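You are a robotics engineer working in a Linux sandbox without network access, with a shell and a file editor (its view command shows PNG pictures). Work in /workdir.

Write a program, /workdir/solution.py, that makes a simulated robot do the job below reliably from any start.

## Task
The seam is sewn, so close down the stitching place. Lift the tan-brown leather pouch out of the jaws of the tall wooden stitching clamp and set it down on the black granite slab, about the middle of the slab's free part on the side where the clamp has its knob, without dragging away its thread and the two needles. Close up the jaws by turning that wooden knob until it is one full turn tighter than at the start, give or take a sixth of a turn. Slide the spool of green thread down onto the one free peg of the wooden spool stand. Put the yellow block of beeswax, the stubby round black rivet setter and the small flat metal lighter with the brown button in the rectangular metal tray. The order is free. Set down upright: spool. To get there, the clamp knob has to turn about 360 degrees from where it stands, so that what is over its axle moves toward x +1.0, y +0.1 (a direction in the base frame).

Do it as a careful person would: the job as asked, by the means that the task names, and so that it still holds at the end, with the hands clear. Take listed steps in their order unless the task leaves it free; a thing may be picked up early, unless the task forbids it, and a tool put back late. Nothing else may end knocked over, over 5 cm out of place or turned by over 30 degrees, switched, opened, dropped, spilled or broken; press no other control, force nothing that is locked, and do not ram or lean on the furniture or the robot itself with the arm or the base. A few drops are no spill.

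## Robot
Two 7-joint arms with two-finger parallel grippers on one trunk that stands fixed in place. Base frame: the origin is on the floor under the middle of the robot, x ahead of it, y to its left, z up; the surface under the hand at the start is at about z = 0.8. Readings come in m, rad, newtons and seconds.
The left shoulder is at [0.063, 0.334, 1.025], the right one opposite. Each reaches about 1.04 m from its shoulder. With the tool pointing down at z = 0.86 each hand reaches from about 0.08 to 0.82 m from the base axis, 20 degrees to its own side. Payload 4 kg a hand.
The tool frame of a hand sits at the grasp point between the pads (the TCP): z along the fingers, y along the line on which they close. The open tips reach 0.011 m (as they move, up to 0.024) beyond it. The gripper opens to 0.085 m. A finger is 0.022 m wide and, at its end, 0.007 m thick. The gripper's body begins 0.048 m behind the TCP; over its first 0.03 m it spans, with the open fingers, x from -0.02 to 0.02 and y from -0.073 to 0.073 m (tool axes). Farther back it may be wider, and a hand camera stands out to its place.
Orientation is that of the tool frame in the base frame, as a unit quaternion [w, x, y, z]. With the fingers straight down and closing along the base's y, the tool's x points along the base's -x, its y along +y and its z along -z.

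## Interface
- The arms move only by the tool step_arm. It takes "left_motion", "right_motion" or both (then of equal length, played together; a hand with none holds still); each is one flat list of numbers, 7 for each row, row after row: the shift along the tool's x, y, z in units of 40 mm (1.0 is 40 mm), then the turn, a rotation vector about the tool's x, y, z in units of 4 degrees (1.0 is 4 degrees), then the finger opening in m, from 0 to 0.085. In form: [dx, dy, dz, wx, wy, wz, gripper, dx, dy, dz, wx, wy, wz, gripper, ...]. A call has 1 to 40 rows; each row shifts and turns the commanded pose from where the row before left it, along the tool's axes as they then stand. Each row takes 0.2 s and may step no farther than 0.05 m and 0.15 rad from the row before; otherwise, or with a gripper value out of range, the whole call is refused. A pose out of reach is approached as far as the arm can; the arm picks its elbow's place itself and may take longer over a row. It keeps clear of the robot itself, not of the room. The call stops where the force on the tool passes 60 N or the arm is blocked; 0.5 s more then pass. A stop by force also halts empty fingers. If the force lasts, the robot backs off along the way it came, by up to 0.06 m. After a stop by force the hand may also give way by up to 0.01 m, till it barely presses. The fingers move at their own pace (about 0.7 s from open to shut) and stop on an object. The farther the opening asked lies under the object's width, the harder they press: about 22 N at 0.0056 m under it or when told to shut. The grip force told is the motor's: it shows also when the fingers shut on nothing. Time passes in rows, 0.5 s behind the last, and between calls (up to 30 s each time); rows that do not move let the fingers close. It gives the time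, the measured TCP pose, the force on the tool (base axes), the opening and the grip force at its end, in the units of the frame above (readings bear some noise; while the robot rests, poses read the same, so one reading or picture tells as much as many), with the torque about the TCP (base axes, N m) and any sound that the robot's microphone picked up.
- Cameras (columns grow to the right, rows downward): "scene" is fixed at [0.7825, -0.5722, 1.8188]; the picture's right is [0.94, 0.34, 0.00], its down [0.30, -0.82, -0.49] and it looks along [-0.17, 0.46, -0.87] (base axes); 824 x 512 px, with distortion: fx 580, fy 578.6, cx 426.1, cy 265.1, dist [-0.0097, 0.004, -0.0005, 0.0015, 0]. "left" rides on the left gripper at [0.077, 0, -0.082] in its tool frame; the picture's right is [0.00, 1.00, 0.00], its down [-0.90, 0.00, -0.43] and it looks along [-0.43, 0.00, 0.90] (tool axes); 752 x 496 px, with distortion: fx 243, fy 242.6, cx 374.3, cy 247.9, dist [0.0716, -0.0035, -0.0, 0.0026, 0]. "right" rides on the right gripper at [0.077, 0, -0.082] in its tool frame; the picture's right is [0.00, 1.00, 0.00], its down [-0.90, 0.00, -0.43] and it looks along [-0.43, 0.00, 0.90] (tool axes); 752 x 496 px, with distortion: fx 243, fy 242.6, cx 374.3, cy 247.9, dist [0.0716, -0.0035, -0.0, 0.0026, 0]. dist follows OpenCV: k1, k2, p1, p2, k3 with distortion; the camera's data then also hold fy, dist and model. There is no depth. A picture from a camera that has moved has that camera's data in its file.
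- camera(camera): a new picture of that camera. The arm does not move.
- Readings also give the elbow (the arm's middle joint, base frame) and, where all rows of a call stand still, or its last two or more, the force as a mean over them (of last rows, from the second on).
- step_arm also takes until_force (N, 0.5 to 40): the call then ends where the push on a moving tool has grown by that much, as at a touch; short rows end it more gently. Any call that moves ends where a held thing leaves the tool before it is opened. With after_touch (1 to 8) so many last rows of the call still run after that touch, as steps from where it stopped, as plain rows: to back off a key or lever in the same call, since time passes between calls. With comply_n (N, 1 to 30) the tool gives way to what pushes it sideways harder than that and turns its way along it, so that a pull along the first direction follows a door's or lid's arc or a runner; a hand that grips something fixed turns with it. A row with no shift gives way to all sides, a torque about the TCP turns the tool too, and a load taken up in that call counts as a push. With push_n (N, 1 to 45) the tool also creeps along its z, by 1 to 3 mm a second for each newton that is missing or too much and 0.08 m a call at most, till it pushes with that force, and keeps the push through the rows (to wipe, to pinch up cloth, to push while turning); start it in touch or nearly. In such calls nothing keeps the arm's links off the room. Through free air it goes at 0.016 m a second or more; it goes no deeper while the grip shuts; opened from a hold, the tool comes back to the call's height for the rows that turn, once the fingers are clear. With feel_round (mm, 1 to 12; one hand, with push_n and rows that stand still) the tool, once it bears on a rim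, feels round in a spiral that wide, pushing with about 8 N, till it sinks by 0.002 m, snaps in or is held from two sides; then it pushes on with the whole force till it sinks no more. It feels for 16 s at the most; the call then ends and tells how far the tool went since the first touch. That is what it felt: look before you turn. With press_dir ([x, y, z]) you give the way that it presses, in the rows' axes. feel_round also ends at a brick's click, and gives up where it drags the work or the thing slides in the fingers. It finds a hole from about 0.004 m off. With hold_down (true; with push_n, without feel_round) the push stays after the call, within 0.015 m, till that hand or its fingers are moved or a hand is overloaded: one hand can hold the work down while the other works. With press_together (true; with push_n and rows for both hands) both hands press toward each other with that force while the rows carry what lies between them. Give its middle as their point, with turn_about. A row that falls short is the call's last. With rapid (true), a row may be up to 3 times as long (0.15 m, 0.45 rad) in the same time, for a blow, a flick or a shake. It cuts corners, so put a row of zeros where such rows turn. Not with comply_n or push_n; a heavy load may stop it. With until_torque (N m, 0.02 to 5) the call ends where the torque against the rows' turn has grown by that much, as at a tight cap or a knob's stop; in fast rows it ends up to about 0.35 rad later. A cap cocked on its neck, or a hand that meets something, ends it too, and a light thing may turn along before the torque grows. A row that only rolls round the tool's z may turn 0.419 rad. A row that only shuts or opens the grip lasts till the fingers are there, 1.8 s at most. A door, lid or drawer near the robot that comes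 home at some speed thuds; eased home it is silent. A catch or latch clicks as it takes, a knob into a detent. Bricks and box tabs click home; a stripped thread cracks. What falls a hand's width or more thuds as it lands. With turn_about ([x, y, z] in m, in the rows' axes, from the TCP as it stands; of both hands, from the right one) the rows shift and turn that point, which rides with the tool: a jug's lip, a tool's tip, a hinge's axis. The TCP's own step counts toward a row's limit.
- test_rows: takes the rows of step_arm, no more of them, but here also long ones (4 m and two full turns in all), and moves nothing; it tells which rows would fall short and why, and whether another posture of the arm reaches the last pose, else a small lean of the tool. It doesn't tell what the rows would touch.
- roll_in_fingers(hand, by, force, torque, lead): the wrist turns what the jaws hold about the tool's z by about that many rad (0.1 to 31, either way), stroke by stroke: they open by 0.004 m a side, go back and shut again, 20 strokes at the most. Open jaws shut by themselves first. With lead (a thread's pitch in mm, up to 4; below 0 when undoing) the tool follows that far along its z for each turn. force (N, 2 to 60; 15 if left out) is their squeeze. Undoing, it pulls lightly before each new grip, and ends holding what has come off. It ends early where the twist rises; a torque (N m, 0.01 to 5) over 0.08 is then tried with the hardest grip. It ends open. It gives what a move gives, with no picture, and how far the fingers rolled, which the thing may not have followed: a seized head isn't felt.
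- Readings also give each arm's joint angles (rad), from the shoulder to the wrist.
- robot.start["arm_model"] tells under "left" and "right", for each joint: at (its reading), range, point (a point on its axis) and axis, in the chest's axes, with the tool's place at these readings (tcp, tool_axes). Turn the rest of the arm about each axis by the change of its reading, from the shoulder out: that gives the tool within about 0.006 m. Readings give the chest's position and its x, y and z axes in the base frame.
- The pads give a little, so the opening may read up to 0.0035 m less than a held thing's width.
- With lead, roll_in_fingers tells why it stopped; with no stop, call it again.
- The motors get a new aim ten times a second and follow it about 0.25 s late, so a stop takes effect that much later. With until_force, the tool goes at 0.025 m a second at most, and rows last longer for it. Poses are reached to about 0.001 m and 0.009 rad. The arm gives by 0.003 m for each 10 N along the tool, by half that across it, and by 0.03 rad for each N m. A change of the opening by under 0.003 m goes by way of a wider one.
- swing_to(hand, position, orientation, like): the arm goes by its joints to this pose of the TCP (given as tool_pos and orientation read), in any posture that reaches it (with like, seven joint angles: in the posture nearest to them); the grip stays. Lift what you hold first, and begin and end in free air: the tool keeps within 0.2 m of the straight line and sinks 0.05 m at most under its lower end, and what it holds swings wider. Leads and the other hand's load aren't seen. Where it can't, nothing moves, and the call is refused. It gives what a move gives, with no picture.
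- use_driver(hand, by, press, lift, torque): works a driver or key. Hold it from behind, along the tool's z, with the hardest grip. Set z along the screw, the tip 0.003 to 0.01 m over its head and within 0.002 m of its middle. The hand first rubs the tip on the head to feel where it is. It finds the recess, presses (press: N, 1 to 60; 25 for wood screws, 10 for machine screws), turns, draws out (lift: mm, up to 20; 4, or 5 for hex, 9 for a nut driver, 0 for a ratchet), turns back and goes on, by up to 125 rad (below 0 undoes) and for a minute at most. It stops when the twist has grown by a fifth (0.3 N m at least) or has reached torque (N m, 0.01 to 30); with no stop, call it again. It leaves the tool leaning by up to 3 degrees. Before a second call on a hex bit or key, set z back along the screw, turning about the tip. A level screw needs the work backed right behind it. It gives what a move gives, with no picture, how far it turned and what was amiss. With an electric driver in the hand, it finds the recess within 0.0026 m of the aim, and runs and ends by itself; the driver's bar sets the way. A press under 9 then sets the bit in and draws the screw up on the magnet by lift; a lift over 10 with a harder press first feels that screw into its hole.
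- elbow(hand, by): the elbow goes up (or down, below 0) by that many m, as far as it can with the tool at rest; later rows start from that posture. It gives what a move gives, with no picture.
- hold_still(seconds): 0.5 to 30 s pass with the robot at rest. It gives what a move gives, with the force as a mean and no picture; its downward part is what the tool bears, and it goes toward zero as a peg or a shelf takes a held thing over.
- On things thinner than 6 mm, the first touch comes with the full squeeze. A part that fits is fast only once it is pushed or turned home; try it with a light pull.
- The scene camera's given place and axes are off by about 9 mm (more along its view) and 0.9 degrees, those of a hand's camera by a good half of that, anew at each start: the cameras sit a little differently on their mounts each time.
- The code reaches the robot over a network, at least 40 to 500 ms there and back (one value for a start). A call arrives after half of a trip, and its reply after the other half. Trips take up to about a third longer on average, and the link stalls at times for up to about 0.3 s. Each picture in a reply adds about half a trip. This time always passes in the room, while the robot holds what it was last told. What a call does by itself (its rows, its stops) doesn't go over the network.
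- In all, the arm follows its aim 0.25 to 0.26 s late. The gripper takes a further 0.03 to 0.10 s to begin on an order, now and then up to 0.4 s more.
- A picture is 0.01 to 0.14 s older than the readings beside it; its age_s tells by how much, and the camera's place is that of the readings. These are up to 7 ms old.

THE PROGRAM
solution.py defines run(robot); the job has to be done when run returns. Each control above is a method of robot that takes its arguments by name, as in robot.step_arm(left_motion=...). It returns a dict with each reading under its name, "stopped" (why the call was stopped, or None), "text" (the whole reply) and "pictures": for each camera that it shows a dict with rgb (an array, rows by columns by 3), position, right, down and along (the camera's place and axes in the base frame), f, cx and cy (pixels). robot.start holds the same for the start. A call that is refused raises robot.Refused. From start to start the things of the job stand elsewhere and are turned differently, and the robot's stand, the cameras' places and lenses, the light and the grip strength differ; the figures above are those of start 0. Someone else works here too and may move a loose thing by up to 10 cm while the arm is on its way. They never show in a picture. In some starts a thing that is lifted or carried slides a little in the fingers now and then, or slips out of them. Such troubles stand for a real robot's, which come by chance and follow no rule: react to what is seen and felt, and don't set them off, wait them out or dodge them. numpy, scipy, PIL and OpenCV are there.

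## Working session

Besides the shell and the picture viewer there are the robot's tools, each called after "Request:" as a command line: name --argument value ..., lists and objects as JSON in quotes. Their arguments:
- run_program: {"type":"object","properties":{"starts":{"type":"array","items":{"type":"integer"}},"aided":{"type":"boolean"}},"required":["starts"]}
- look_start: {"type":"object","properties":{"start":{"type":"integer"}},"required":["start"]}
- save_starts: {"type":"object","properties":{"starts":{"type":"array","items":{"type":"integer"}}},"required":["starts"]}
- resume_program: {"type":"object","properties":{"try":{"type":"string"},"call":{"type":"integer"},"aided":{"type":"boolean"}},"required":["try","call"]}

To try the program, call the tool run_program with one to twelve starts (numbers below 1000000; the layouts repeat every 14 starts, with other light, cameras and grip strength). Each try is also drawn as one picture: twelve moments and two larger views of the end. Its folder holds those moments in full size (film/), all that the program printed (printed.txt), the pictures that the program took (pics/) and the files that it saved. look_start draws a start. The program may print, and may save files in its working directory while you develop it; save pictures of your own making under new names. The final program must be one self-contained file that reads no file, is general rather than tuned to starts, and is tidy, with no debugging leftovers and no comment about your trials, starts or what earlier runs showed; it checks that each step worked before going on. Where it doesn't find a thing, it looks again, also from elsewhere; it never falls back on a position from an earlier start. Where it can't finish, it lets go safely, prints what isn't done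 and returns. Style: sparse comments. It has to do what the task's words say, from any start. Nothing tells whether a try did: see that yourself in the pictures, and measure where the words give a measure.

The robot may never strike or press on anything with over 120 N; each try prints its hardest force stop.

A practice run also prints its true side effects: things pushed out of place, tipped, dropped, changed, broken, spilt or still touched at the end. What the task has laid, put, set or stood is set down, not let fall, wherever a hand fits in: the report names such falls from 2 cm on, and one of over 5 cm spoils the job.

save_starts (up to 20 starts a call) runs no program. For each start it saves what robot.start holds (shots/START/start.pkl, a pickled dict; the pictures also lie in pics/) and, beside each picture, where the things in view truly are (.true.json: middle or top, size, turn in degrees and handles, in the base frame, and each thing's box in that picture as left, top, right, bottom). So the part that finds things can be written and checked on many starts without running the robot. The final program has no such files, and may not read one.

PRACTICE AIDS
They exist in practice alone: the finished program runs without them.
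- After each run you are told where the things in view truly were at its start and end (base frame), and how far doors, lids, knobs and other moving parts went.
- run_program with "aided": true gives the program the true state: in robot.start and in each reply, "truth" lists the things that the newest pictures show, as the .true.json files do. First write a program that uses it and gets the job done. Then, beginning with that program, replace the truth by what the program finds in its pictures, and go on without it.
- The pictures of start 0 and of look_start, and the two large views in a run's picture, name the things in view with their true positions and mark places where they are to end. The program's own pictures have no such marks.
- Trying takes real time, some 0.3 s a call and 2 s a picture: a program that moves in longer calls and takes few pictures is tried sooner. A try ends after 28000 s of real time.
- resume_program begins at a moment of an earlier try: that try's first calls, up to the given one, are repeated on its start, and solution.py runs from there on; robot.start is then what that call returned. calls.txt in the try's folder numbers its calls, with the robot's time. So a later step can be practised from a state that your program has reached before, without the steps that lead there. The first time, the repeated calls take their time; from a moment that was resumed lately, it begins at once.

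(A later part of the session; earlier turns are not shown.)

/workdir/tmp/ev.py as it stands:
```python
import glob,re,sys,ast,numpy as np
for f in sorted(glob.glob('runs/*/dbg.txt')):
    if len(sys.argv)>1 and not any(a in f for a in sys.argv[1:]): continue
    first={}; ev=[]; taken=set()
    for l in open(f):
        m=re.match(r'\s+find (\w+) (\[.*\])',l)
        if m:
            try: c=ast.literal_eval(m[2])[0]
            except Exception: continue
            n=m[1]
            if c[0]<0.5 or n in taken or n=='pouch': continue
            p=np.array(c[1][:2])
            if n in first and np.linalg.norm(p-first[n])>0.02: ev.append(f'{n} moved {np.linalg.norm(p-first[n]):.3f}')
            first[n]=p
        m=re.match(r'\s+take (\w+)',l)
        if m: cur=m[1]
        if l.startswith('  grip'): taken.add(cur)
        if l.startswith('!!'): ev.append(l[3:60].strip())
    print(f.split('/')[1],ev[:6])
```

Request:
run_program --starts '[140000,140001,140002,140003,140005,140006,140007,140008,140009,140011,140012,140013]'

```text
start 140000: the program ran to its end; ended at 521 s after 250 calls; force stops 0; side effects: none; picture: runs/015_start140000/film.png
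truly, at the start (base frame, m): unstitched key pouch middle [0.905, -0.003, 1.06], turned -87.0 degrees; granite slab east end top [0.96, -0.125, 0.83], turned -90.0 degrees; clamp knob middle [0.76, -0.047, 0.88], turned to 0.0 degrees (shut -660.0, open 1800.0); thread spool middle [0.544, 0.35, 0.823], turned 22.0 degrees; sixth spool peg top [0.45, -0.05, 0.814], turned -90.0 degrees; beeswax block middle [0.649, 0.224, 0.809], turned -83.0 degrees; scrap tray top [0.549, -0.376, 0.804], turned -88.0 degrees; rivet setter middle [0.855, -0.213, 0.81], turned -85.0 degrees; scrap tray middle [0.549, -0.376, 0.815], turned -88.0 degrees; mini lighter middle [0.637, -0.244, 0.806], turned 100.0 degrees; thread spool middle [0.45, 0.07, 0.837], turned -30.0 degrees; thread spool middle [0.45, 0.13, 0.837], turned -50.0 degrees; thread spool middle [0.45, 0.01, 0.837], turned -10.0 degrees; thread spool middle [0.45, 0.19, 0.837], turned -70.0 degrees; spool stand middle [0.45, 0.1, 0.831], turned -90.0 degrees; thread spool middle [0.45, 0.25, 0.837], turned -90.0 degrees
truly, at the end (base frame, m): unstitched key pouch middle [0.955, -0.126, 0.837], turned -7.0 degrees; granite slab east end top [0.96, -0.125, 0.83], turned -90.0 degrees; clamp knob middle [0.76, -0.044, 0.88], turned to -360.0 degrees (shut -660.0, open 1800.0); thread spool middle [0.452, -0.05, 0.837], turned 62.0 degrees; sixth spool peg top [0.45, -0.05, 0.814], turned -90.0 degrees; beeswax block middle [0.572, -0.394, 0.813], turned -89.0 degrees; scrap tray top [0.549, -0.376, 0.804], turned -88.0 degrees; rivet setter middle [0.533, -0.364, 0.814], turned 92.0 degrees; scrap tray middle [0.549, -0.376, 0.815], turned -88.0 degrees; mini lighter middle [0.563, -0.341, 0.81], turned 91.0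 degrees; thread spool middle [0.45, 0.25, 0.837], turned -90.0 degrees; lighter button middle [0.546, -0.348, 0.81], slid to -0.0 (shut 0.0, open 0.003)
truly, parts that move: clamp knob turns from -660 (shut) to 1800 (open) degrees: 0 at the start, -360.2 to 0 on the way, -360 at the end; lighter button slides from 0 (shut) to 3 (open) mm: -0 at the start, -0 to -0 on the way, -0 at the end; moving jaw slides from -6 (shut) to 15 (open) mm: 0 at the start, -3 to 0 on the way, -3 at the end

start 140001: the program ran to its end; ended at 507 s after 241 calls; force stops 0; side effects: none; picture: runs/015_start140001/film.png
truly, at the start (base frame, m): unstitched key pouch middle [0.855, 0.147, 1.06], turned -87.0 degrees; granite slab east end top [0.91, 0.025, 0.83], turned -90.0 degrees; clamp knob middle [0.71, 0.103, 0.88], turned to 0.0 degrees (shut -660.0, open 1800.0); thread spool middle [0.523, 0.276, 0.823], turned 69.0 degrees; sixth spool peg top [0.4, 0.1, 0.814], turned -90.0 degrees; beeswax block middle [0.646, 0.358, 0.809], turned 131.0 degrees; scrap tray top [0.42, -0.277, 0.804], turned 166.0 degrees; rivet setter middle [0.805, -0.063, 0.81], turned -85.0 degrees; scrap tray middle [0.42, -0.277, 0.815], turned 166.0 degrees; mini lighter middle [0.356, -0.097, 0.806], turned 60.0 degrees; thread spool middle [0.4, 0.16, 0.837], turned -10.0 degrees; thread spool middle [0.4, 0.22, 0.837], turned -30.0 degrees; thread spool middle [0.4, 0.28, 0.837], turned -50.0 degrees; lighter button middle [0.338, -0.094, 0.806], slid to -0.0 (shut 0.0, open 0.003); thread spool middle [0.4, 0.34, 0.837], turned -70.0 degrees; spool stand middle [0.4, 0.25, 0.831], turned -90.0 degrees
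truly, at the end (base frame, m): unstitched key pouch middle [0.904, 0.022, 0.837], turned -25.0 degrees; granite slab east end top [0.91, 0.025, 0.83], turned -90.0 degrees; clamp knob middle [0.71, 0.106, 0.88], turned to -357.2 degrees (shut -660.0, open 1800.0); thread spool middle [0.4, 0.098, 0.837], turned 107.0 degrees; sixth spool peg top [0.4, 0.1, 0.814], turned -90.0 degrees; beeswax block middle [0.449, -0.273, 0.813], turned 76.0 degrees; scrap tray top [0.42, -0.277, 0.804], turned 166.0 degrees; rivet setter middle [0.404, -0.287, 0.814], turned 165.0 degrees; scrap tray middle [0.42, -0.277, 0.815], turned 166.0 degrees; mini lighter middle [0.388, -0.251, 0.81], turned -14.0 degrees; thread spool middle [0.4, 0.4, 0.837], turned -90.0 degrees; thread spool middle [0.4, 0.34, 0.837], turned -70.0 degrees; thread spool middle [0.4, 0.28, 0.837], turned -50.0 degrees; thread spool middle [0.4, 0.22, 0.837], turned -30.0 degrees; glue brush middle [0.58, 0.55, 0.805], turned -86.0 degrees; spool stand middle [0.4, 0.25, 0.831], turned -90.0 degrees
truly, parts that move: clamp knob turns from -660 (shut) to 1800 (open) degrees: 0 at the start, -357.2 to 0.1 on the way, -357.2 at the end; lighter button slides from 0 (shut) to 3 (open) mm: -0 at the start, -0 to -0 on the way, -0 at the end; moving jaw slides from -6 (shut) to 15 (open) mm: 0 at the start, -3 to 0 on the way, -3 at the end; orange pouch flap turns from 0 (shut) to 165 (open) degrees: -0 at the start, -0 to -0 on the way, -0 at the end

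start 140002: the program ran to its end; ended at 525 s after 229 calls; force stops 0; side effects: none; picture: runs/015_start140002/film.png
truly, at the start (base frame, m): unstitched key pouch middle [0.755, 0.047, 1.06], turned -87.0 degrees; granite slab east end top [0.81, -0.075, 0.83], turned -90.0 degrees; clamp knob middle [0.61, 0.003, 0.88], turned to 0.0 degrees (shut -660.0, open 1800.0); thread spool middle [0.384, 0.11, 0.823], turned -72.0 degrees; sixth spool peg top [0.3, 0.0, 0.814], turned -90.0 degrees; beeswax block middle [0.445, 0.229, 0.809], turned 173.0 degrees; scrap tray top [0.249, -0.294, 0.804], turned 63.0 degrees; rivet setter middle [0.705, -0.163, 0.81], turned -85.0 degrees; scrap tray middle [0.249, -0.294, 0.815], turned 63.0 degrees; mini lighter middle [0.323, -0.064, 0.806], turned 97.0 degrees; thread spool middle [0.3, 0.12, 0.837], turned -30.0 degrees; thread spool middle [0.3, 0.06, 0.837], turned -10.0 degrees; thread spool middle [0.3, 0.18, 0.837], turned -50.0 degrees; thread spool middle [0.3, 0.24, 0.837], turned -70.0 degrees; spool stand middle [0.3, 0.15, 0.831], turned -90.0 degrees; moving jaw middle [0.659, 0.023, 0.935], slid to 0.0 (shut -0.006, open 0.015)
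truly, at the end (base frame, m): unstitched key pouch middle [0.806, -0.076, 0.837], turned 4.0 degrees; granite slab east end top [0.81, -0.075, 0.83], turned -90.0 degrees; clamp knob middle [0.61, 0.006, 0.88], turned to -361.1 degrees (shut -660.0, open 1800.0); thread spool middle [0.3, -0.001, 0.837], turned -2.0 degrees; sixth spool peg top [0.3, 0.0, 0.814], turned -90.0 degrees; beeswax block middle [0.247, -0.324, 0.813], turned 153.0 degrees; scrap tray top [0.249, -0.294, 0.804], turned 63.0 degrees; rivet setter middle [0.256, -0.276, 0.814], turned 63.0 degrees; scrap tray middle [0.249, -0.294, 0.815], turned 63.0 degrees; mini lighter middle [0.272, -0.254, 0.81], turned 63.0 degrees; sanding block middle [0.505, -0.47, 0.815], turned -85.0 degrees; thread spool middle [0.3, 0.3, 0.837], turned -90.0 degrees; glue brush middle [0.48, 0.45, 0.805], turned -86.0 degrees; wool dauber middle [0.537, -0.343, 0.807], turned 112.0 degrees; thread spool middle [0.3, 0.24, 0.837], turned -70.0 degrees; bone folder middle [0.51, 0.61, 0.803], turned -82.0 degrees
truly, parts that move: clamp knob turns from -660 (shut) to 1800 (open) degrees: 0 at the start, -361.5 to 0.3 on the way, -361.1 at the end; moving jaw slides from -6 (shut) to 15 (open) mm: 0 at the start, -3 to 0 on the way, -3 at the end; lighter button slides from 0 (shut) to 3 (open) mm: -0 at the start, -0 to 0.4 on the way, -0 at the end

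start 140003: the program ran to its end; ended at 519 s after 236 calls; force stops 0; side effects: none; picture: runs/015_start140003/film.png
truly, at the start (base frame, m): unstitched key pouch middle [0.805, -0.003, 1.06], turned -87.0 degrees; granite slab east end top [0.86, -0.125, 0.83], turned -90.0 degrees; clamp knob middle [0.66, -0.047, 0.88], turned to 0.0 degrees (shut -660.0, open 1800.0); thread spool middle [0.437, 0.114, 0.823], turned -169.0 degrees; sixth spool peg top [0.35, -0.05, 0.814], turned -90.0 degrees; beeswax block middle [0.419, 0.22, 0.809], turned -94.0 degrees; scrap tray top [0.291, -0.201, 0.804], turned -48.0 degrees; rivet setter middle [0.755, -0.213, 0.81], turned -85.0 degrees; scrap tray middle [0.291, -0.201, 0.815], turned -48.0 degrees; mini lighter middle [0.478, -0.027, 0.806], turned 169.0 degrees; thread spool middle [0.35, 0.07, 0.837], turned -30.0 degrees; thread spool middle [0.35, 0.01, 0.837], turned -10.0 degrees; thread spool middle [0.35, 0.13, 0.837], turned -50.0 degrees; thread spool middle [0.35, 0.19, 0.837], turned -70.0 degrees; spool stand middle [0.35, 0.1, 0.831], turned -90.0 degrees; thread spool middle [0.35, 0.25, 0.837], turned -90.0 degrees
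truly, at the end (base frame, m): unstitched key pouch middle [0.852, -0.126, 0.837], turned -11.0 degrees; granite slab east end top [0.86, -0.125, 0.83], turned -90.0 degrees; clamp knob middle [0.66, -0.044, 0.88], turned to -361.2 degrees (shut -660.0, open 1800.0); thread spool middle [0.352, -0.05, 0.837], turned -82.0 degrees; sixth spool peg top [0.35, -0.05, 0.814], turned -90.0 degrees; beeswax block middle [0.323, -0.221, 0.813], turned -140.0 degrees; scrap tray top [0.293, -0.205, 0.804], turned -47.0 degrees; rivet setter middle [0.289, -0.242, 0.814], turned 42.0 degrees; scrap tray middle [0.293, -0.205, 0.815], turned -47.0 degrees; mini lighter middle [0.298, -0.169, 0.81], turned -138.0 degrees; sanding block middle [0.555, -0.52, 0.815], turned -85.0 degrees; thread spool middle [0.35, 0.25, 0.837], turned -90.0 degrees; wool dauber middle [0.587, -0.393, 0.807], turned 112.0 degrees; glue brush middle [0.53, 0.4, 0.805], turned -86.0 degrees; bone folder middle [0.56, 0.56, 0.803], turned -82.0 degrees; wool dauber middle [0.602, -0.344, 0.807], turned 120.0 degrees
truly, parts that move: clamp knob turns from -660 (shut) to 1800 (open) degrees: 0 at the start, -361.5 to 0 on the way, -361.2 at the end; moving jaw slides from -6 (shut) to 15 (open) mm: 0 at the start, -3 to 0 on the way, -3 at the end; lighter button slides from 0 (shut) to 3 (open) mm: -0 at the start, -0 to 0.3 on the way, -0 at the end

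start 140005: the program ran to its end; ended at 463 s after 215 calls; force stops 0; side effects: none; picture: runs/015_start140005/film.png
truly, at the start (base frame, m): unstitched key pouch middle [0.755, 0.247, 1.06], turned -87.0 degrees; granite slab east end top [0.81, 0.125, 0.83], turned -90.0 degrees; clamp knob middle [0.61, 0.203, 0.88], turned to 0.0 degrees (shut -660.0, open 1800.0); thread spool middle [0.392, 0.312, 0.823], turned -106.0 degrees; sixth spool peg top [0.3, 0.2, 0.814], turned -90.0 degrees; beeswax block middle [0.428, 0.479, 0.809], turned -19.0 degrees; scrap tray top [0.357, -0.223, 0.804], turned -120.0 degrees; rivet setter middle [0.705, 0.037, 0.81], turned -85.0 degrees; scrap tray middle [0.357, -0.223, 0.815], turned -120.0 degrees; mini lighter middle [0.335, -0.105, 0.806], turned -34.0 degrees; moving jaw middle [0.659, 0.223, 0.935], slid to 0.0 (shut -0.006, open 0.015); thread spool middle [0.3, 0.26, 0.837], turned -10.0 degrees; thread spool middle [0.3, 0.32, 0.837], turned -30.0 degrees; thread spool middle [0.3, 0.38, 0.837], turned -50.0 degrees; lighter button middle [0.339, -0.087, 0.806], slid to -0.0 (shut 0.0, open 0.003); spool stand middle [0.3, 0.35, 0.831], turned -90.0 degrees
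truly, at the end (base frame, m): unstitched key pouch middle [0.805, 0.13, 0.837], turned -13.0 degrees; granite slab east end top [0.81, 0.125, 0.83], turned -90.0 degrees; clamp knob middle [0.61, 0.206, 0.88], turned to -358.5 degrees (shut -660.0, open 1800.0); thread spool middle [0.302, 0.201, 0.837], turned -72.0 degrees; sixth spool peg top [0.3, 0.2, 0.814], turned -90.0 degrees; beeswax block middle [0.354, -0.252, 0.813], turned -30.0 degrees; scrap tray top [0.357, -0.221, 0.804], turned -120.0 degrees; rivet setter middle [0.356, -0.192, 0.814], turned 151.0 degrees; scrap tray middle [0.357, -0.221, 0.815], turned -120.0 degrees; mini lighter middle [0.389, -0.199, 0.81], turned -120.0 degrees; thread spool middle [0.3, 0.5, 0.837], turned -90.0 degrees; thread spool middle [0.3, 0.44, 0.837], turned -70.0 degrees; thread spool middle [0.3, 0.38, 0.837], turned -50.0 degrees; thread spool middle [0.3, 0.32, 0.837], turned -30.0 degrees; spool stand middle [0.3, 0.35, 0.831], turned -90.0 degrees; thread spool middle [0.3, 0.26, 0.837], turned -10.0 degrees
truly, parts that move: clamp knob turns from -660 (shut) to 1800 (open) degrees: 0 at the start, -358.5 to 0.1 on the way, -358.5 at the end; moving jaw slides from -6 (shut) to 15 (open) mm: 0 at the start, -3 to 0 on the way, -3 at the end; lighter button slides from 0 (shut) to 3 (open) mm: -0 at the start, -0 to -0 on the way, -0 at the end

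start 140006: the program ran to its end; ended at 476 s after 226 calls; force stops 0; side effects: none; picture: runs/015_start140006/film.png
truly, at the start (base frame, m): unstitched key pouch middle [0.805, 0.297, 1.06], turned -87.0 degrees; granite slab east end top [0.86, 0.175, 0.83], turned -90.0 degrees; clamp knob middle [0.66, 0.253, 0.88], turned to 0.0 degrees (shut -660.0, open 1800.0); thread spool middle [0.453, 0.671, 0.823], turned -31.0 degrees; sixth spool peg top [0.35, 0.25, 0.814], turned -90.0 degrees; beeswax block middle [0.589, 0.552, 0.809], turned 12.0 degrees; scrap tray top [0.334, -0.061, 0.804], turned -57.0 degrees; rivet setter middle [0.755, 0.087, 0.81], turned -85.0 degrees; scrap tray middle [0.334, -0.061, 0.815], turned -57.0 degrees; mini lighter middle [0.464, -0.142, 0.806], turned -76.0 degrees; thread spool middle [0.35, 0.37, 0.837], turned -30.0 degrees; thread spool middle [0.35, 0.43, 0.837], turned -50.0 degrees; thread spool middle [0.35, 0.31, 0.837], turned -10.0 degrees; thread spool middle [0.35, 0.49, 0.837], turned -70.0 degrees; wool dauber middle [0.602, -0.044, 0.807], turned 120.0 degrees; wool dauber middle [0.587, -0.093, 0.807], turned 112.0 degrees
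truly, at the end (base frame, m): unstitched key pouch middle [0.857, 0.178, 0.837], turned 13.0 degrees; granite slab east end top [0.86, 0.175, 0.83], turned -90.0 degrees; clamp knob middle [0.66, 0.256, 0.88], turned to -361.2 degrees (shut -660.0, open 1800.0); thread spool middle [0.352, 0.251, 0.837], turned -34.0 degrees; sixth spool peg top [0.35, 0.25, 0.814], turned -90.0 degrees; beeswax block middle [0.359, -0.078, 0.813], turned 33.0 degrees; scrap tray top [0.334, -0.061, 0.804], turned -57.0 degrees; rivet setter middle [0.331, -0.055, 0.814], turned -58.0 degrees; scrap tray middle [0.334, -0.061, 0.815], turned -57.0 degrees; mini lighter middle [0.33, -0.023, 0.81], turned -58.0 degrees; thread spool middle [0.35, 0.49, 0.837], turned -70.0 degrees; thread spool middle [0.35, 0.43, 0.837], turned -50.0 degrees; thread spool middle [0.35, 0.55, 0.837], turned -90.0 degrees; thread spool middle [0.35, 0.37, 0.837], turned -30.0 degrees; spool stand middle [0.35, 0.4, 0.831], turned -90.0 degrees; thread spool middle [0.35, 0.31, 0.837], turned -10.0 degrees
truly, parts that move: clamp knob turns from -660 (shut) to 1800 (open) degrees: 0 at the start, -361.2 to 0 on the way, -361.2 at the end; moving jaw slides from -6 (shut) to 15 (open) mm: 0 at the start, -3 to 0 on the way, -3 at the end; lighter button slides from 0 (shut) to 3 (open) mm: -0 at the start, -0 to -0 on the way, -0 at the end; orange pouch flap turns from 0 (shut) to 165 (open) degrees: -0 at the start, -0 to -0 on the way, -0 at the end

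start 140007: the program ran to its end; ended at 463 s after 225 calls; force stops 0; side effects: none; picture: runs/015_start140007/film.png
truly, at the start (base frame, m): unstitched key pouch middle [0.805, 0.297, 1.06], turned -87.0 degrees; granite slab east end top [0.86, 0.175, 0.83], turned -90.0 degrees; clamp knob middle [0.66, 0.253, 0.88], turned to 0.0 degrees (shut -660.0, open 1800.0); thread spool middle [0.447, 0.269, 0.823], turned 176.0 degrees; sixth spool peg top [0.35, 0.25, 0.814], turned -90.0 degrees; beeswax block middle [0.589, 0.604, 0.809], turned 67.0 degrees; scrap tray top [0.309, -0.111, 0.804], turned 118.0 degrees; rivet setter middle [0.755, 0.087, 0.81], turned -85.0 degrees; scrap tray middle [0.309, -0.111, 0.815], turned 118.0 degrees; mini lighter middle [0.456, 0.168, 0.806], turned -44.0 degrees; thread spool middle [0.35, 0.31, 0.837], turned -10.0 degrees; thread spool middle [0.35, 0.37, 0.837], turned -30.0 degrees
truly, at the end (base frame, m): unstitched key pouch middle [0.859, 0.178, 0.837], turned -13.0 degrees; granite slab east end top [0.86, 0.175, 0.83], turned -90.0 degrees; clamp knob middle [0.66, 0.256, 0.88], turned to -358.7 degrees (shut -660.0, open 1800.0); thread spool middle [0.351, 0.25, 0.837], turned -124.0 degrees; sixth spool peg top [0.35, 0.25, 0.814], turned -90.0 degrees; beeswax block middle [0.333, -0.132, 0.813], turned 27.0 degrees; scrap tray top [0.309, -0.111, 0.804], turned 117.0 degrees; rivet setter middle [0.304, -0.101, 0.814], turned -63.0 degrees; scrap tray middle [0.309, -0.111, 0.815], turned 117.0 degrees; mini lighter middle [0.306, -0.073, 0.81], turned -62.0 degrees; thread spool middle [0.35, 0.49, 0.837], turned -70.0 degrees; thread spool middle [0.35, 0.43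, 0.837], turned -50.0 degrees; thread spool middle [0.35, 0.55, 0.837], turned -90.0 degrees; thread spool middle [0.35, 0.37, 0.837], turned -30.0 degrees; spool stand middle [0.35, 0.4, 0.831], turned -90.0 degrees; thread spool middle [0.35, 0.31, 0.837], turned -10.0 degrees
truly, parts that move: clamp knob turns from -660 (shut) to 1800 (open) degrees: 0 at the start, -360.9 to 0 on the way, -358.7 at the end; moving jaw slides from -6 (shut) to 15 (open) mm: 0 at the start, -3 to 0 on the way, -3 at the end; lighter button slides from 0 (shut) to 3 (open) mm: -0 at the start, -0 to -0 on the way, -0 at the end; orange pouch flap turns from 0 (shut) to 165 (open) degrees: -0 at the start, -0 to -0 on the way, -0 at the end

start 140008: the program ran to its end; ended at 475 s after 209 calls; force stops 0; side effects: none; picture: runs/015_start140008/film.png
truly, at the start (base frame, m): unstitched key pouch middle [0.755, 0.247, 1.06], turned -87.0 degrees; granite slab east end top [0.81, 0.125, 0.83], turned -90.0 degrees; clamp knob middle [0.61, 0.203, 0.88], turned to 0.0 degrees (shut -660.0, open 1800.0); thread spool middle [0.219, 0.442, 0.823], turned 132.0 degrees; sixth spool peg top [0.3, 0.2, 0.814], turned -90.0 degrees; beeswax block middle [0.57, 0.518, 0.809], turned 65.0 degrees; scrap tray top [0.341, -0.082, 0.804], turned -52.0 degrees; rivet setter middle [0.705, 0.037, 0.81], turned -85.0 degrees; scrap tray middle [0.341, -0.082, 0.815], turned -52.0 degrees; mini lighter middle [0.62, -0.04, 0.806], turned 36.0 degrees; wool dauber middle [0.552, -0.094, 0.807], turned 120.0 degrees; wool dauber middle [0.537, -0.143, 0.807], turned 112.0 degrees; lighter button middle [0.604, -0.03, 0.806], slid to -0.0 (shut 0.0, open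 0.003); moving jaw middle [0.659, 0.223, 0.935], slid to 0.0 (shut -0.006, open 0.015); thread spool middle [0.3, 0.26, 0.837], turned -10.0 degrees; thread spool middle [0.3, 0.32, 0.837], turned -30.0 degrees
truly, at the end (base frame, m): unstitched key pouch middle [0.807, 0.125, 0.837], turned -12.0 degrees; granite slab east end top [0.81, 0.125, 0.83], turned -90.0 degrees; clamp knob middle [0.61, 0.206, 0.88], turned to -358.5 degrees (shut -660.0, open 1800.0); thread spool middle [0.301, 0.2, 0.837], turned 122.0 degrees; sixth spool peg top [0.3, 0.2, 0.814], turned -90.0 degrees; beeswax block middle [0.367, -0.096, 0.813], turned -142.0 degrees; scrap tray top [0.34, -0.081, 0.804], turned -52.0 degrees; rivet setter middle [0.341, -0.078, 0.814], turned 128.0 degrees; scrap tray middle [0.34, -0.081, 0.815], turned -52.0 degrees; mini lighter middle [0.333, -0.041, 0.81], turned -52.0 degrees; thread spool middle [0.3, 0.5, 0.837], turned -90.0 degrees; thread spool middle [0.3, 0.44, 0.837], turned -70.0 degrees; thread spool middle [0.3, 0.38, 0.837], turned -50.0 degrees; thread spool middle [0.3, 0.32, 0.837], turned -30.0 degrees; spool stand middle [0.3, 0.35, 0.831], turned -90.0 degrees; thread spool middle [0.3, 0.26, 0.837], turned -10.0 degrees
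truly, parts that move: clamp knob turns from -660 (shut) to 1800 (open) degrees: 0 at the start, -358.5 to 0 on the way, -358.5 at the end; lighter button slides from 0 (shut) to 3 (open) mm: -0 at the start, -0 to -0 on the way, -0 at the end; moving jaw slides from -6 (shut) to 15 (open) mm: 0 at the start, -3 to 0 on the way, -3 at the end; orange pouch flap turns from 0 (shut) to 165 (open) degrees: -0 at the start, -0 to -0 on the way, -0 at the end

start 140009: the program ran to its end; ended at 610 s after 275 calls; force stops 0; side effects: none; picture: runs/015_start140009/film.png
truly, at the start (base frame, m): unstitched key pouch middle [0.805, 0.197, 1.06], turned -87.0 degrees; granite slab east end top [0.86, 0.075, 0.83], turned -90.0 degrees; clamp knob middle [0.66, 0.153, 0.88], turned to 0.0 degrees (shut -660.0, open 1800.0); thread spool middle [0.381, 0.584, 0.823], turned -46.0 degrees; sixth spool peg top [0.35, 0.15, 0.814], turned -90.0 degrees; beeswax block middle [0.446, 0.208, 0.809], turned 136.0 degrees; scrap tray top [0.477, 0.0, 0.804], turned 141.0 degrees; rivet setter middle [0.755, -0.013, 0.81], turned -85.0 degrees; scrap tray middle [0.477, 0.0, 0.815], turned 141.0 degrees; mini lighter middle [0.276, -0.07, 0.806], turned -174.0 degrees; thread spool middle [0.35, 0.27, 0.837], turned -30.0 degrees; thread spool middle [0.35, 0.21, 0.837], turned -10.0 degrees; thread spool middle [0.35, 0.33, 0.837], turned -50.0 degrees; thread spool middle [0.35, 0.39, 0.837], turned -70.0 degrees; spool stand middle [0.35, 0.3, 0.831], turned -90.0 degrees; wool dauber middle [0.602, -0.144, 0.807], turned 120.0 degrees
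truly, at the end (base frame, m): unstitched key pouch middle [0.857, 0.076, 0.837], turned -14.0 degrees; granite slab east end top [0.86, 0.075, 0.83], turned -90.0 degrees; clamp knob middle [0.66, 0.156, 0.88], turned to -360.6 degrees (shut -660.0, open 1800.0); thread spool middle [0.35, 0.15, 0.837], turned -40.0 degrees; sixth spool peg top [0.35, 0.15, 0.814], turned -90.0 degrees; beeswax block middle [0.505, -0.009, 0.813], turned -129.0 degrees; scrap tray top [0.477, 0.0, 0.804], turned 141.0 degrees; rivet setter middle [0.456, -0.007, 0.814], turned 141.0 degrees; scrap tray middle [0.477, 0.0, 0.815], turned 141.0 degrees; mini lighter middle [0.459, 0.034, 0.81], turned -39.0 degrees; thread spool middle [0.35, 0.45, 0.837], turned -90.0 degrees; thread spool middle [0.35, 0.39, 0.837], turned -70.0 degrees; thread spool middle [0.35, 0.33, 0.837], turned -50.0 degrees; thread spool middle [0.35, 0.27, 0.837], turned -30.0 degrees; spool stand middle [0.35, 0.3, 0.831], turned -90.0 degrees; glue brush middle [0.53, 0.6, 0.805], turned -86.0 degrees
truly, parts that move: clamp knob turns from -660 (shut) to 1800 (open) degrees: 0 at the start, -360.8 to 0 on the way, -360.6 at the end; moving jaw slides from -6 (shut) to 15 (open) mm: 0 at the start, -3 to 0 on the way, -3 at the end; lighter button slides from 0 (shut) to 3 (open) mm: -0 at the start, -0 to -0 on the way, -0 at the end
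While trying to put the spool on its peg: the left arm stopped: stopped in row 15 (left hand): the held thing left the tool; the commanded pose is now the measured one

start 140011: the program ran to its end; ended at 438 s after 213 calls; force stops 0; side effects: none; picture: runs/015_start140011/film.png
truly, at the start (base frame, m): unstitched key pouch middle [0.756, 0.347, 1.06], turned -87.0 degrees; granite slab east end top [0.81, 0.225, 0.83], turned -90.0 degrees; clamp knob middle [0.61, 0.303, 0.88], turned to 0.0 degrees (shut -660.0, open 1800.0); thread spool middle [0.388, 0.446, 0.823], turned -119.0 degrees; sixth spool peg top [0.3, 0.3, 0.814], turned -90.0 degrees; beeswax block middle [0.709, 0.663, 0.809], turned -11.0 degrees; scrap tray top [0.254, 0.158, 0.804], turned -132.0 degrees; rivet setter middle [0.705, 0.137, 0.81], turned -85.0 degrees; scrap tray middle [0.254, 0.158, 0.815], turned -132.0 degrees; mini lighter middle [0.529, 0.131, 0.806], turned 72.0 degrees; thread spool middle [0.3, 0.36, 0.837], turned -10.0 degrees; thread spool middle [0.3, 0.42, 0.837], turned -30.0 degrees; thread spool middle [0.3, 0.48, 0.837], turned -50.0 degrees; moving jaw middle [0.659, 0.323, 0.935], slid to 0.0 (shut -0.006, open 0.015); thread spool middle [0.3, 0.54, 0.837], turned -70.0 degrees; spool stand middle [0.3, 0.45, 0.831], turned -90.0 degrees
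truly, at the end (base frame, m): unstitched key pouch middle [0.805, 0.229, 0.837], turned -8.0 degrees; granite slab east end top [0.81, 0.225, 0.83], turned -90.0 degrees; clamp knob middle [0.61, 0.306, 0.88], turned to -359.7 degrees (shut -660.0, open 1800.0); thread spool middle [0.299, 0.299, 0.837], turned -99.0 degrees; sixth spool peg top [0.3, 0.3, 0.814], turned -90.0 degrees; beeswax block middle [0.268, 0.19, 0.813], turned 49.0 degrees; scrap tray top [0.253, 0.16, 0.804], turned -131.0 degrees; rivet setter middle [0.255, 0.133, 0.814], turned -40.0 degrees; scrap tray middle [0.253, 0.16, 0.815], turned -131.0 degrees; mini lighter middle [0.218, 0.142, 0.81], turned 50.0 degrees; thread spool middle [0.3, 0.48, 0.837], turned -50.0 degrees; thread spool middle [0.3, 0.42, 0.837], turned -30.0 degrees; thread spool middle [0.3, 0.54, 0.837], turned -70.0 degrees; thread spool middle [0.3, 0.36, 0.837], turned -10.0 degrees; thread spool middle [0.3, 0.6, 0.837], turned -90.0 degrees; spool stand middle [0.3, 0.45, 0.831], turned -90.0 degrees
truly, parts that move: clamp knob turns from -660 (shut) to 1800 (open) degrees: 0 at the start, -359.7 to 0.6 on the way, -359.7 at the end; moving jaw slides from -6 (shut) to 15 (open) mm: 0 at the start, -3 to 0 on the way, -3 at the end; lighter button slides from 0 (shut) to 3 (open) mm: -0 at the start, -0 to -0 on the way, -0 at the end; orange pouch flap turns from 0 (shut) to 165 (open) degrees: -0 at the start, -0 to -0 on the way, -0 at the end

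start 140012: the program ran to its end; ended at 510 s after 219 calls; force stops 0; side effects: none; picture: runs/015_start140012/film.png
truly, at the start (base frame, m): unstitched key pouch middle [0.755, 0.047, 1.06], turned -87.0 degrees; granite slab east end top [0.81, -0.075, 0.83], turned -90.0 degrees; clamp knob middle [0.61, 0.003, 0.88], turned to 0.0 degrees (shut -660.0, open 1800.0); thread spool middle [0.423, 0.084, 0.823], turned -83.0 degrees; sixth spool peg top [0.3, 0.0, 0.814], turned -90.0 degrees; beeswax block middle [0.384, 0.141, 0.809], turned -166.0 degrees; scrap tray top [0.293, -0.295, 0.804], turned -83.0 degrees; rivet setter middle [0.705, -0.163, 0.81], turned -85.0 degrees; scrap tray middle [0.293, -0.295, 0.815], turned -83.0 degrees; mini lighter middle [0.52, -0.103, 0.806], turned 150.0 degrees; thread spool middle [0.3, 0.12, 0.837], turned -30.0 degrees; thread spool middle [0.3, 0.06, 0.837], turned -10.0 degrees; thread spool middle [0.3, 0.18, 0.837], turned -50.0 degrees; thread spool middle [0.3, 0.24, 0.837], turned -70.0 degrees; spool stand middle [0.3, 0.15, 0.831], turned -90.0 degrees; thread spool middle [0.3, 0.3, 0.837], turned -90.0 degrees
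truly, at the end (base frame, m): unstitched key pouch middle [0.808, -0.073, 0.837], turned -7.0 degrees; granite slab east end top [0.81, -0.075, 0.83], turned -90.0 degrees; clamp knob middle [0.61, 0.006, 0.88], turned to -358.0 degrees (shut -660.0, open 1800.0); thread spool middle [0.3, 0.0, 0.837], turned -43.0 degrees; sixth spool peg top [0.3, 0.0, 0.814], turned -90.0 degrees; beeswax block middle [0.306, -0.32, 0.813], turned -173.0 degrees; scrap tray top [0.293, -0.293, 0.804], turned -83.0 degrees; rivet setter middle [0.291, -0.29, 0.814], turned 97.0 degrees; scrap tray middle [0.293, -0.293, 0.815], turned -83.0 degrees; mini lighter middle [0.305, -0.254, 0.81], turned -83.0 degrees; sanding block middle [0.505, -0.47, 0.815], turned -85.0 degrees; thread spool middle [0.3, 0.3, 0.837], turned -90.0 degrees; glue brush middle [0.48, 0.45, 0.805], turned -86.0 degrees; wool dauber middle [0.537, -0.343, 0.807], turned 112.0 degrees; edge slicker middle [0.538, -0.62, 0.812], turned -8.0 degrees; thread spool middle [0.3, 0.24, 0.837], turned -70.0 degrees
truly, parts that move: clamp knob turns from -660 (shut) to 1800 (open) degrees: 0 at the start, -358 to 0.1 on the way, -358 at the end; moving jaw slides from -6 (shut) to 15 (open) mm: 0 at the start, -3 to 0 on the way, -3 at the end; lighter button slides from 0 (shut) to 3 (open) mm: -0 at the start, -0 to -0 on the way, -0 at the end

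start 140013: the program ran to its end; ended at 507 s after 243 calls; force stops 0; side effects: none; picture: runs/015_start140013/film.png
truly, at the start (base frame, m): unstitched key pouch middle [0.805, 0.197, 1.06], turned -87.0 degrees; granite slab east end top [0.86, 0.075, 0.83], turned -90.0 degrees; clamp knob middle [0.66, 0.153, 0.88], turned to 0.0 degrees (shut -660.0, open 1800.0); thread spool middle [0.386, 0.563, 0.823], turned 177.0 degrees; sixth spool peg top [0.35, 0.15, 0.814], turned -90.0 degrees; beeswax block middle [0.536, 0.329, 0.809], turned -144.0 degrees; scrap tray top [0.36, -0.145, 0.804], turned 118.0 degrees; rivet setter middle [0.755, -0.013, 0.81], turned -85.0 degrees; scrap tray middle [0.36, -0.145, 0.815], turned 118.0 degrees; mini lighter middle [0.486, -0.059, 0.806], turned 12.0 degrees; thread spool middle [0.35, 0.21, 0.837], turned -10.0 degrees; thread spool middle [0.35, 0.27, 0.837], turned -30.0 degrees; lighter button middle [0.476, -0.044, 0.806], slid to -0.0 (shut 0.0, open 0.003); thread spool middle [0.35, 0.33, 0.837], turned -50.0 degrees; spool stand middle [0.35, 0.3, 0.831], turned -90.0 degrees; wool dauber middle [0.602, -0.144, 0.807], turned 120.0 degrees
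truly, at the end (base frame, m): unstitched key pouch middle [0.857, 0.077, 0.837], turned -13.0 degrees; granite slab east end top [0.86, 0.075, 0.83], turned -90.0 degrees; clamp knob middle [0.66, 0.156, 0.88], turned to -359.9 degrees (shut -660.0, open 1800.0); thread spool middle [0.35, 0.15, 0.837], turned -173.0 degrees; sixth spool peg top [0.35, 0.15, 0.814], turned -90.0 degrees; beeswax block middle [0.383, -0.163, 0.813], turned -152.0 degrees; scrap tray top [0.358, -0.143, 0.804], turned 118.0 degrees; rivet setter middle [0.336, -0.135, 0.814], turned 29.0 degrees; scrap tray middle [0.358, -0.143, 0.815], turned 118.0 degrees; mini lighter middle [0.356, -0.103, 0.81], turned 118.0 degrees; thread spool middle [0.35, 0.45, 0.837], turned -90.0 degrees; thread spool middle [0.35, 0.39, 0.837], turned -70.0 degrees; thread spool middle [0.35, 0.33, 0.837], turned -50.0 degrees; thread spool middle [0.35, 0.27, 0.837], turned -30.0 degrees; spool stand middle [0.35, 0.3, 0.831], turned -90.0 degrees; glue brush middle [0.53, 0.6, 0.805], turned -86.0 degrees
truly, parts that move: clamp knob turns from -660 (shut) to 1800 (open) degrees: 0 at the start, -360.1 to 0 on the way, -359.9 at the end; lighter button slides from 0 (shut) to 3 (open) mm: -0 at the start, -0 to -0 on the way, -0 at the end; moving jaw slides from -6 (shut) to 15 (open) mm: 0 at the start, -3 to 0 on the way, -3 at the end
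```

```bash
cd /workdir; python tmp/ev.py 015; awk '/## put the spool/{f=1} /## put the wax/{f=0} f' runs/015_start140009/dbg.txt | cut -c1-160; grep -h -E 'back out|noway|touched|relay' runs/015_*/dbg.txt | cut -c1-120; for f in runs/015_*/dbg.txt; do echo $f $(grep -E '^  down' $f | awk '{print}' | wc -l) $(grep -E 'in tray' $f | awk '{print $3":"$4}' | tr '\n' ' '); done
```

```text
015_start140000 []
015_start140001 []
015_start140002 []
015_start140003 ['spool moved 0.051']
015_start140005 []
015_start140006 []
015_start140007 []
015_start140008 []
015_start140009 ["Trouble('the left arm stopped: stopped in row 15 (left ha"]
015_start140011 []
015_start140012 []
015_start140013 []
## put the spool on its peg
    [pic 23 left]
  find spool [(0.82, [0.3811, 0.5828, 0.8469], 0, 0), (0.13, [0.3139, 0.5533, 0.8469], 0, 0)]
  take spool left [0.3811 0.5828 0.8353] [ 0. -0.  0.] 7 0.057
    [pic 24 left]
  again 0.83 [-0.      0.0002  0.    ] 0
  grip False [-0.0016  0.0036 -0.0007] 0.0408 [1.  0.7 0.8]
!! Trouble('the left arm stopped: stopped in row 15 (left hand): the held thing left the tool; the commanded pose is now the measured one') 
## put the spool on its peg
    [pic 25 left]
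  find spool [(0.7, [0.4945, 0.3954, 0.8469], 0, 0), (0.35, [0.4929, 0.3923, 0.8219], -71, 1)]
    [pic 26 left]
  find spool [(0.87, [0.4951, 0.3952, 0.8469], 0, 0), (0.42, [0.3804, 0.4585, 0.8359], -1, 1)]
  take spool left [0.4951 0.3952 0.8353] [ 0. -0.  0.] 7 0.057
    [pic 27 left]
  again 0.73 [0.     0.0001 0.    ] 0
  grip False [ 0.0005  0.0006 -0.001 ] 0.0406 [-0.2 -0.2  0.2]
    [pic 28 left]
  stand [-0.0008 -0.0003  0.    ] [0.3499 0.1487 0.8139] 78
  down True [-0.0008  0.0006  0.    ] 0.0406 [-0.2  0.1  0.6]
    [pic 29 left]
  seated 0.77 [-0.0002  0.      0.    ]
  relay setter
  noway left [ 0.21694948 -0.30392831  0.8926548 ] [array([ 0., -0.,  0.]), np.float64(83.0), np.float64(-76.0)] [ 0.307
  back out [-0.021  0.021  0.   ] [0.022 0.037 0.044]
  back out [-0.021  0.     0.021] [0.044 0.059 0.067]
  back out [-0.017  0.017  0.017] [0.067 0.079 0.091]
  back out [-0.017  0.017  0.017] [0.091 0.103 0.116]
  noway left [ 0.3075 -0.3212  0.8922] [array([ 0., -0.,  0.]), np.float64(77.0), np.float64(-70.0)] [ 0.21507983 -0.304
  back out [0.   0.03 0.  ] [-0.013  0.002  0.017]
  back out [0.   0.03 0.  ] [0.017 0.032 0.04 ]
  back out [0.    0.021 0.021] [0.04  0.05  0.061]
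  back out [0.    0.021 0.021] [0.061 0.072 0.082]
  back out [0.    0.021 0.021] [0.082 0.093 0.103]
runs/015_start140000/dbg.txt 4 wax:0.66 lighter:0.72 setter:0.71
runs/015_start140001/dbg.txt 4 wax:0.72 lighter:0.61 setter:0.77
runs/015_start140002/dbg.txt 4 wax:0.65 lighter:0.8 setter:0.62 setter:0.54
runs/015_start140003/dbg.txt 6 wax:0.74 lighter:0.76 setter:0.74
runs/015_start140005/dbg.txt 4 wax:0.68 lighter:0.79 setter:0.68
runs/015_start140006/dbg.txt 4 wax:0.75 lighter:0.81 setter:0.77
runs/015_start140007/dbg.txt 4 wax:0.7 lighter:0.79 setter:0.78
runs/015_start140008/dbg.txt 4 wax:0.73 lighter:0.77 setter:0.8
runs/015_start140009/dbg.txt 4 wax:0.74 lighter:0.81 setter:0.76
runs/015_start140011/dbg.txt 4 wax:0.72 lighter:0.67 setter:0.83
runs/015_start140012/dbg.txt 4 wax:0.55 lighter:0.77 setter:0.66
runs/015_start140013/dbg.txt 4 wax:0.59 lighter:0.73 setter:0.75
```

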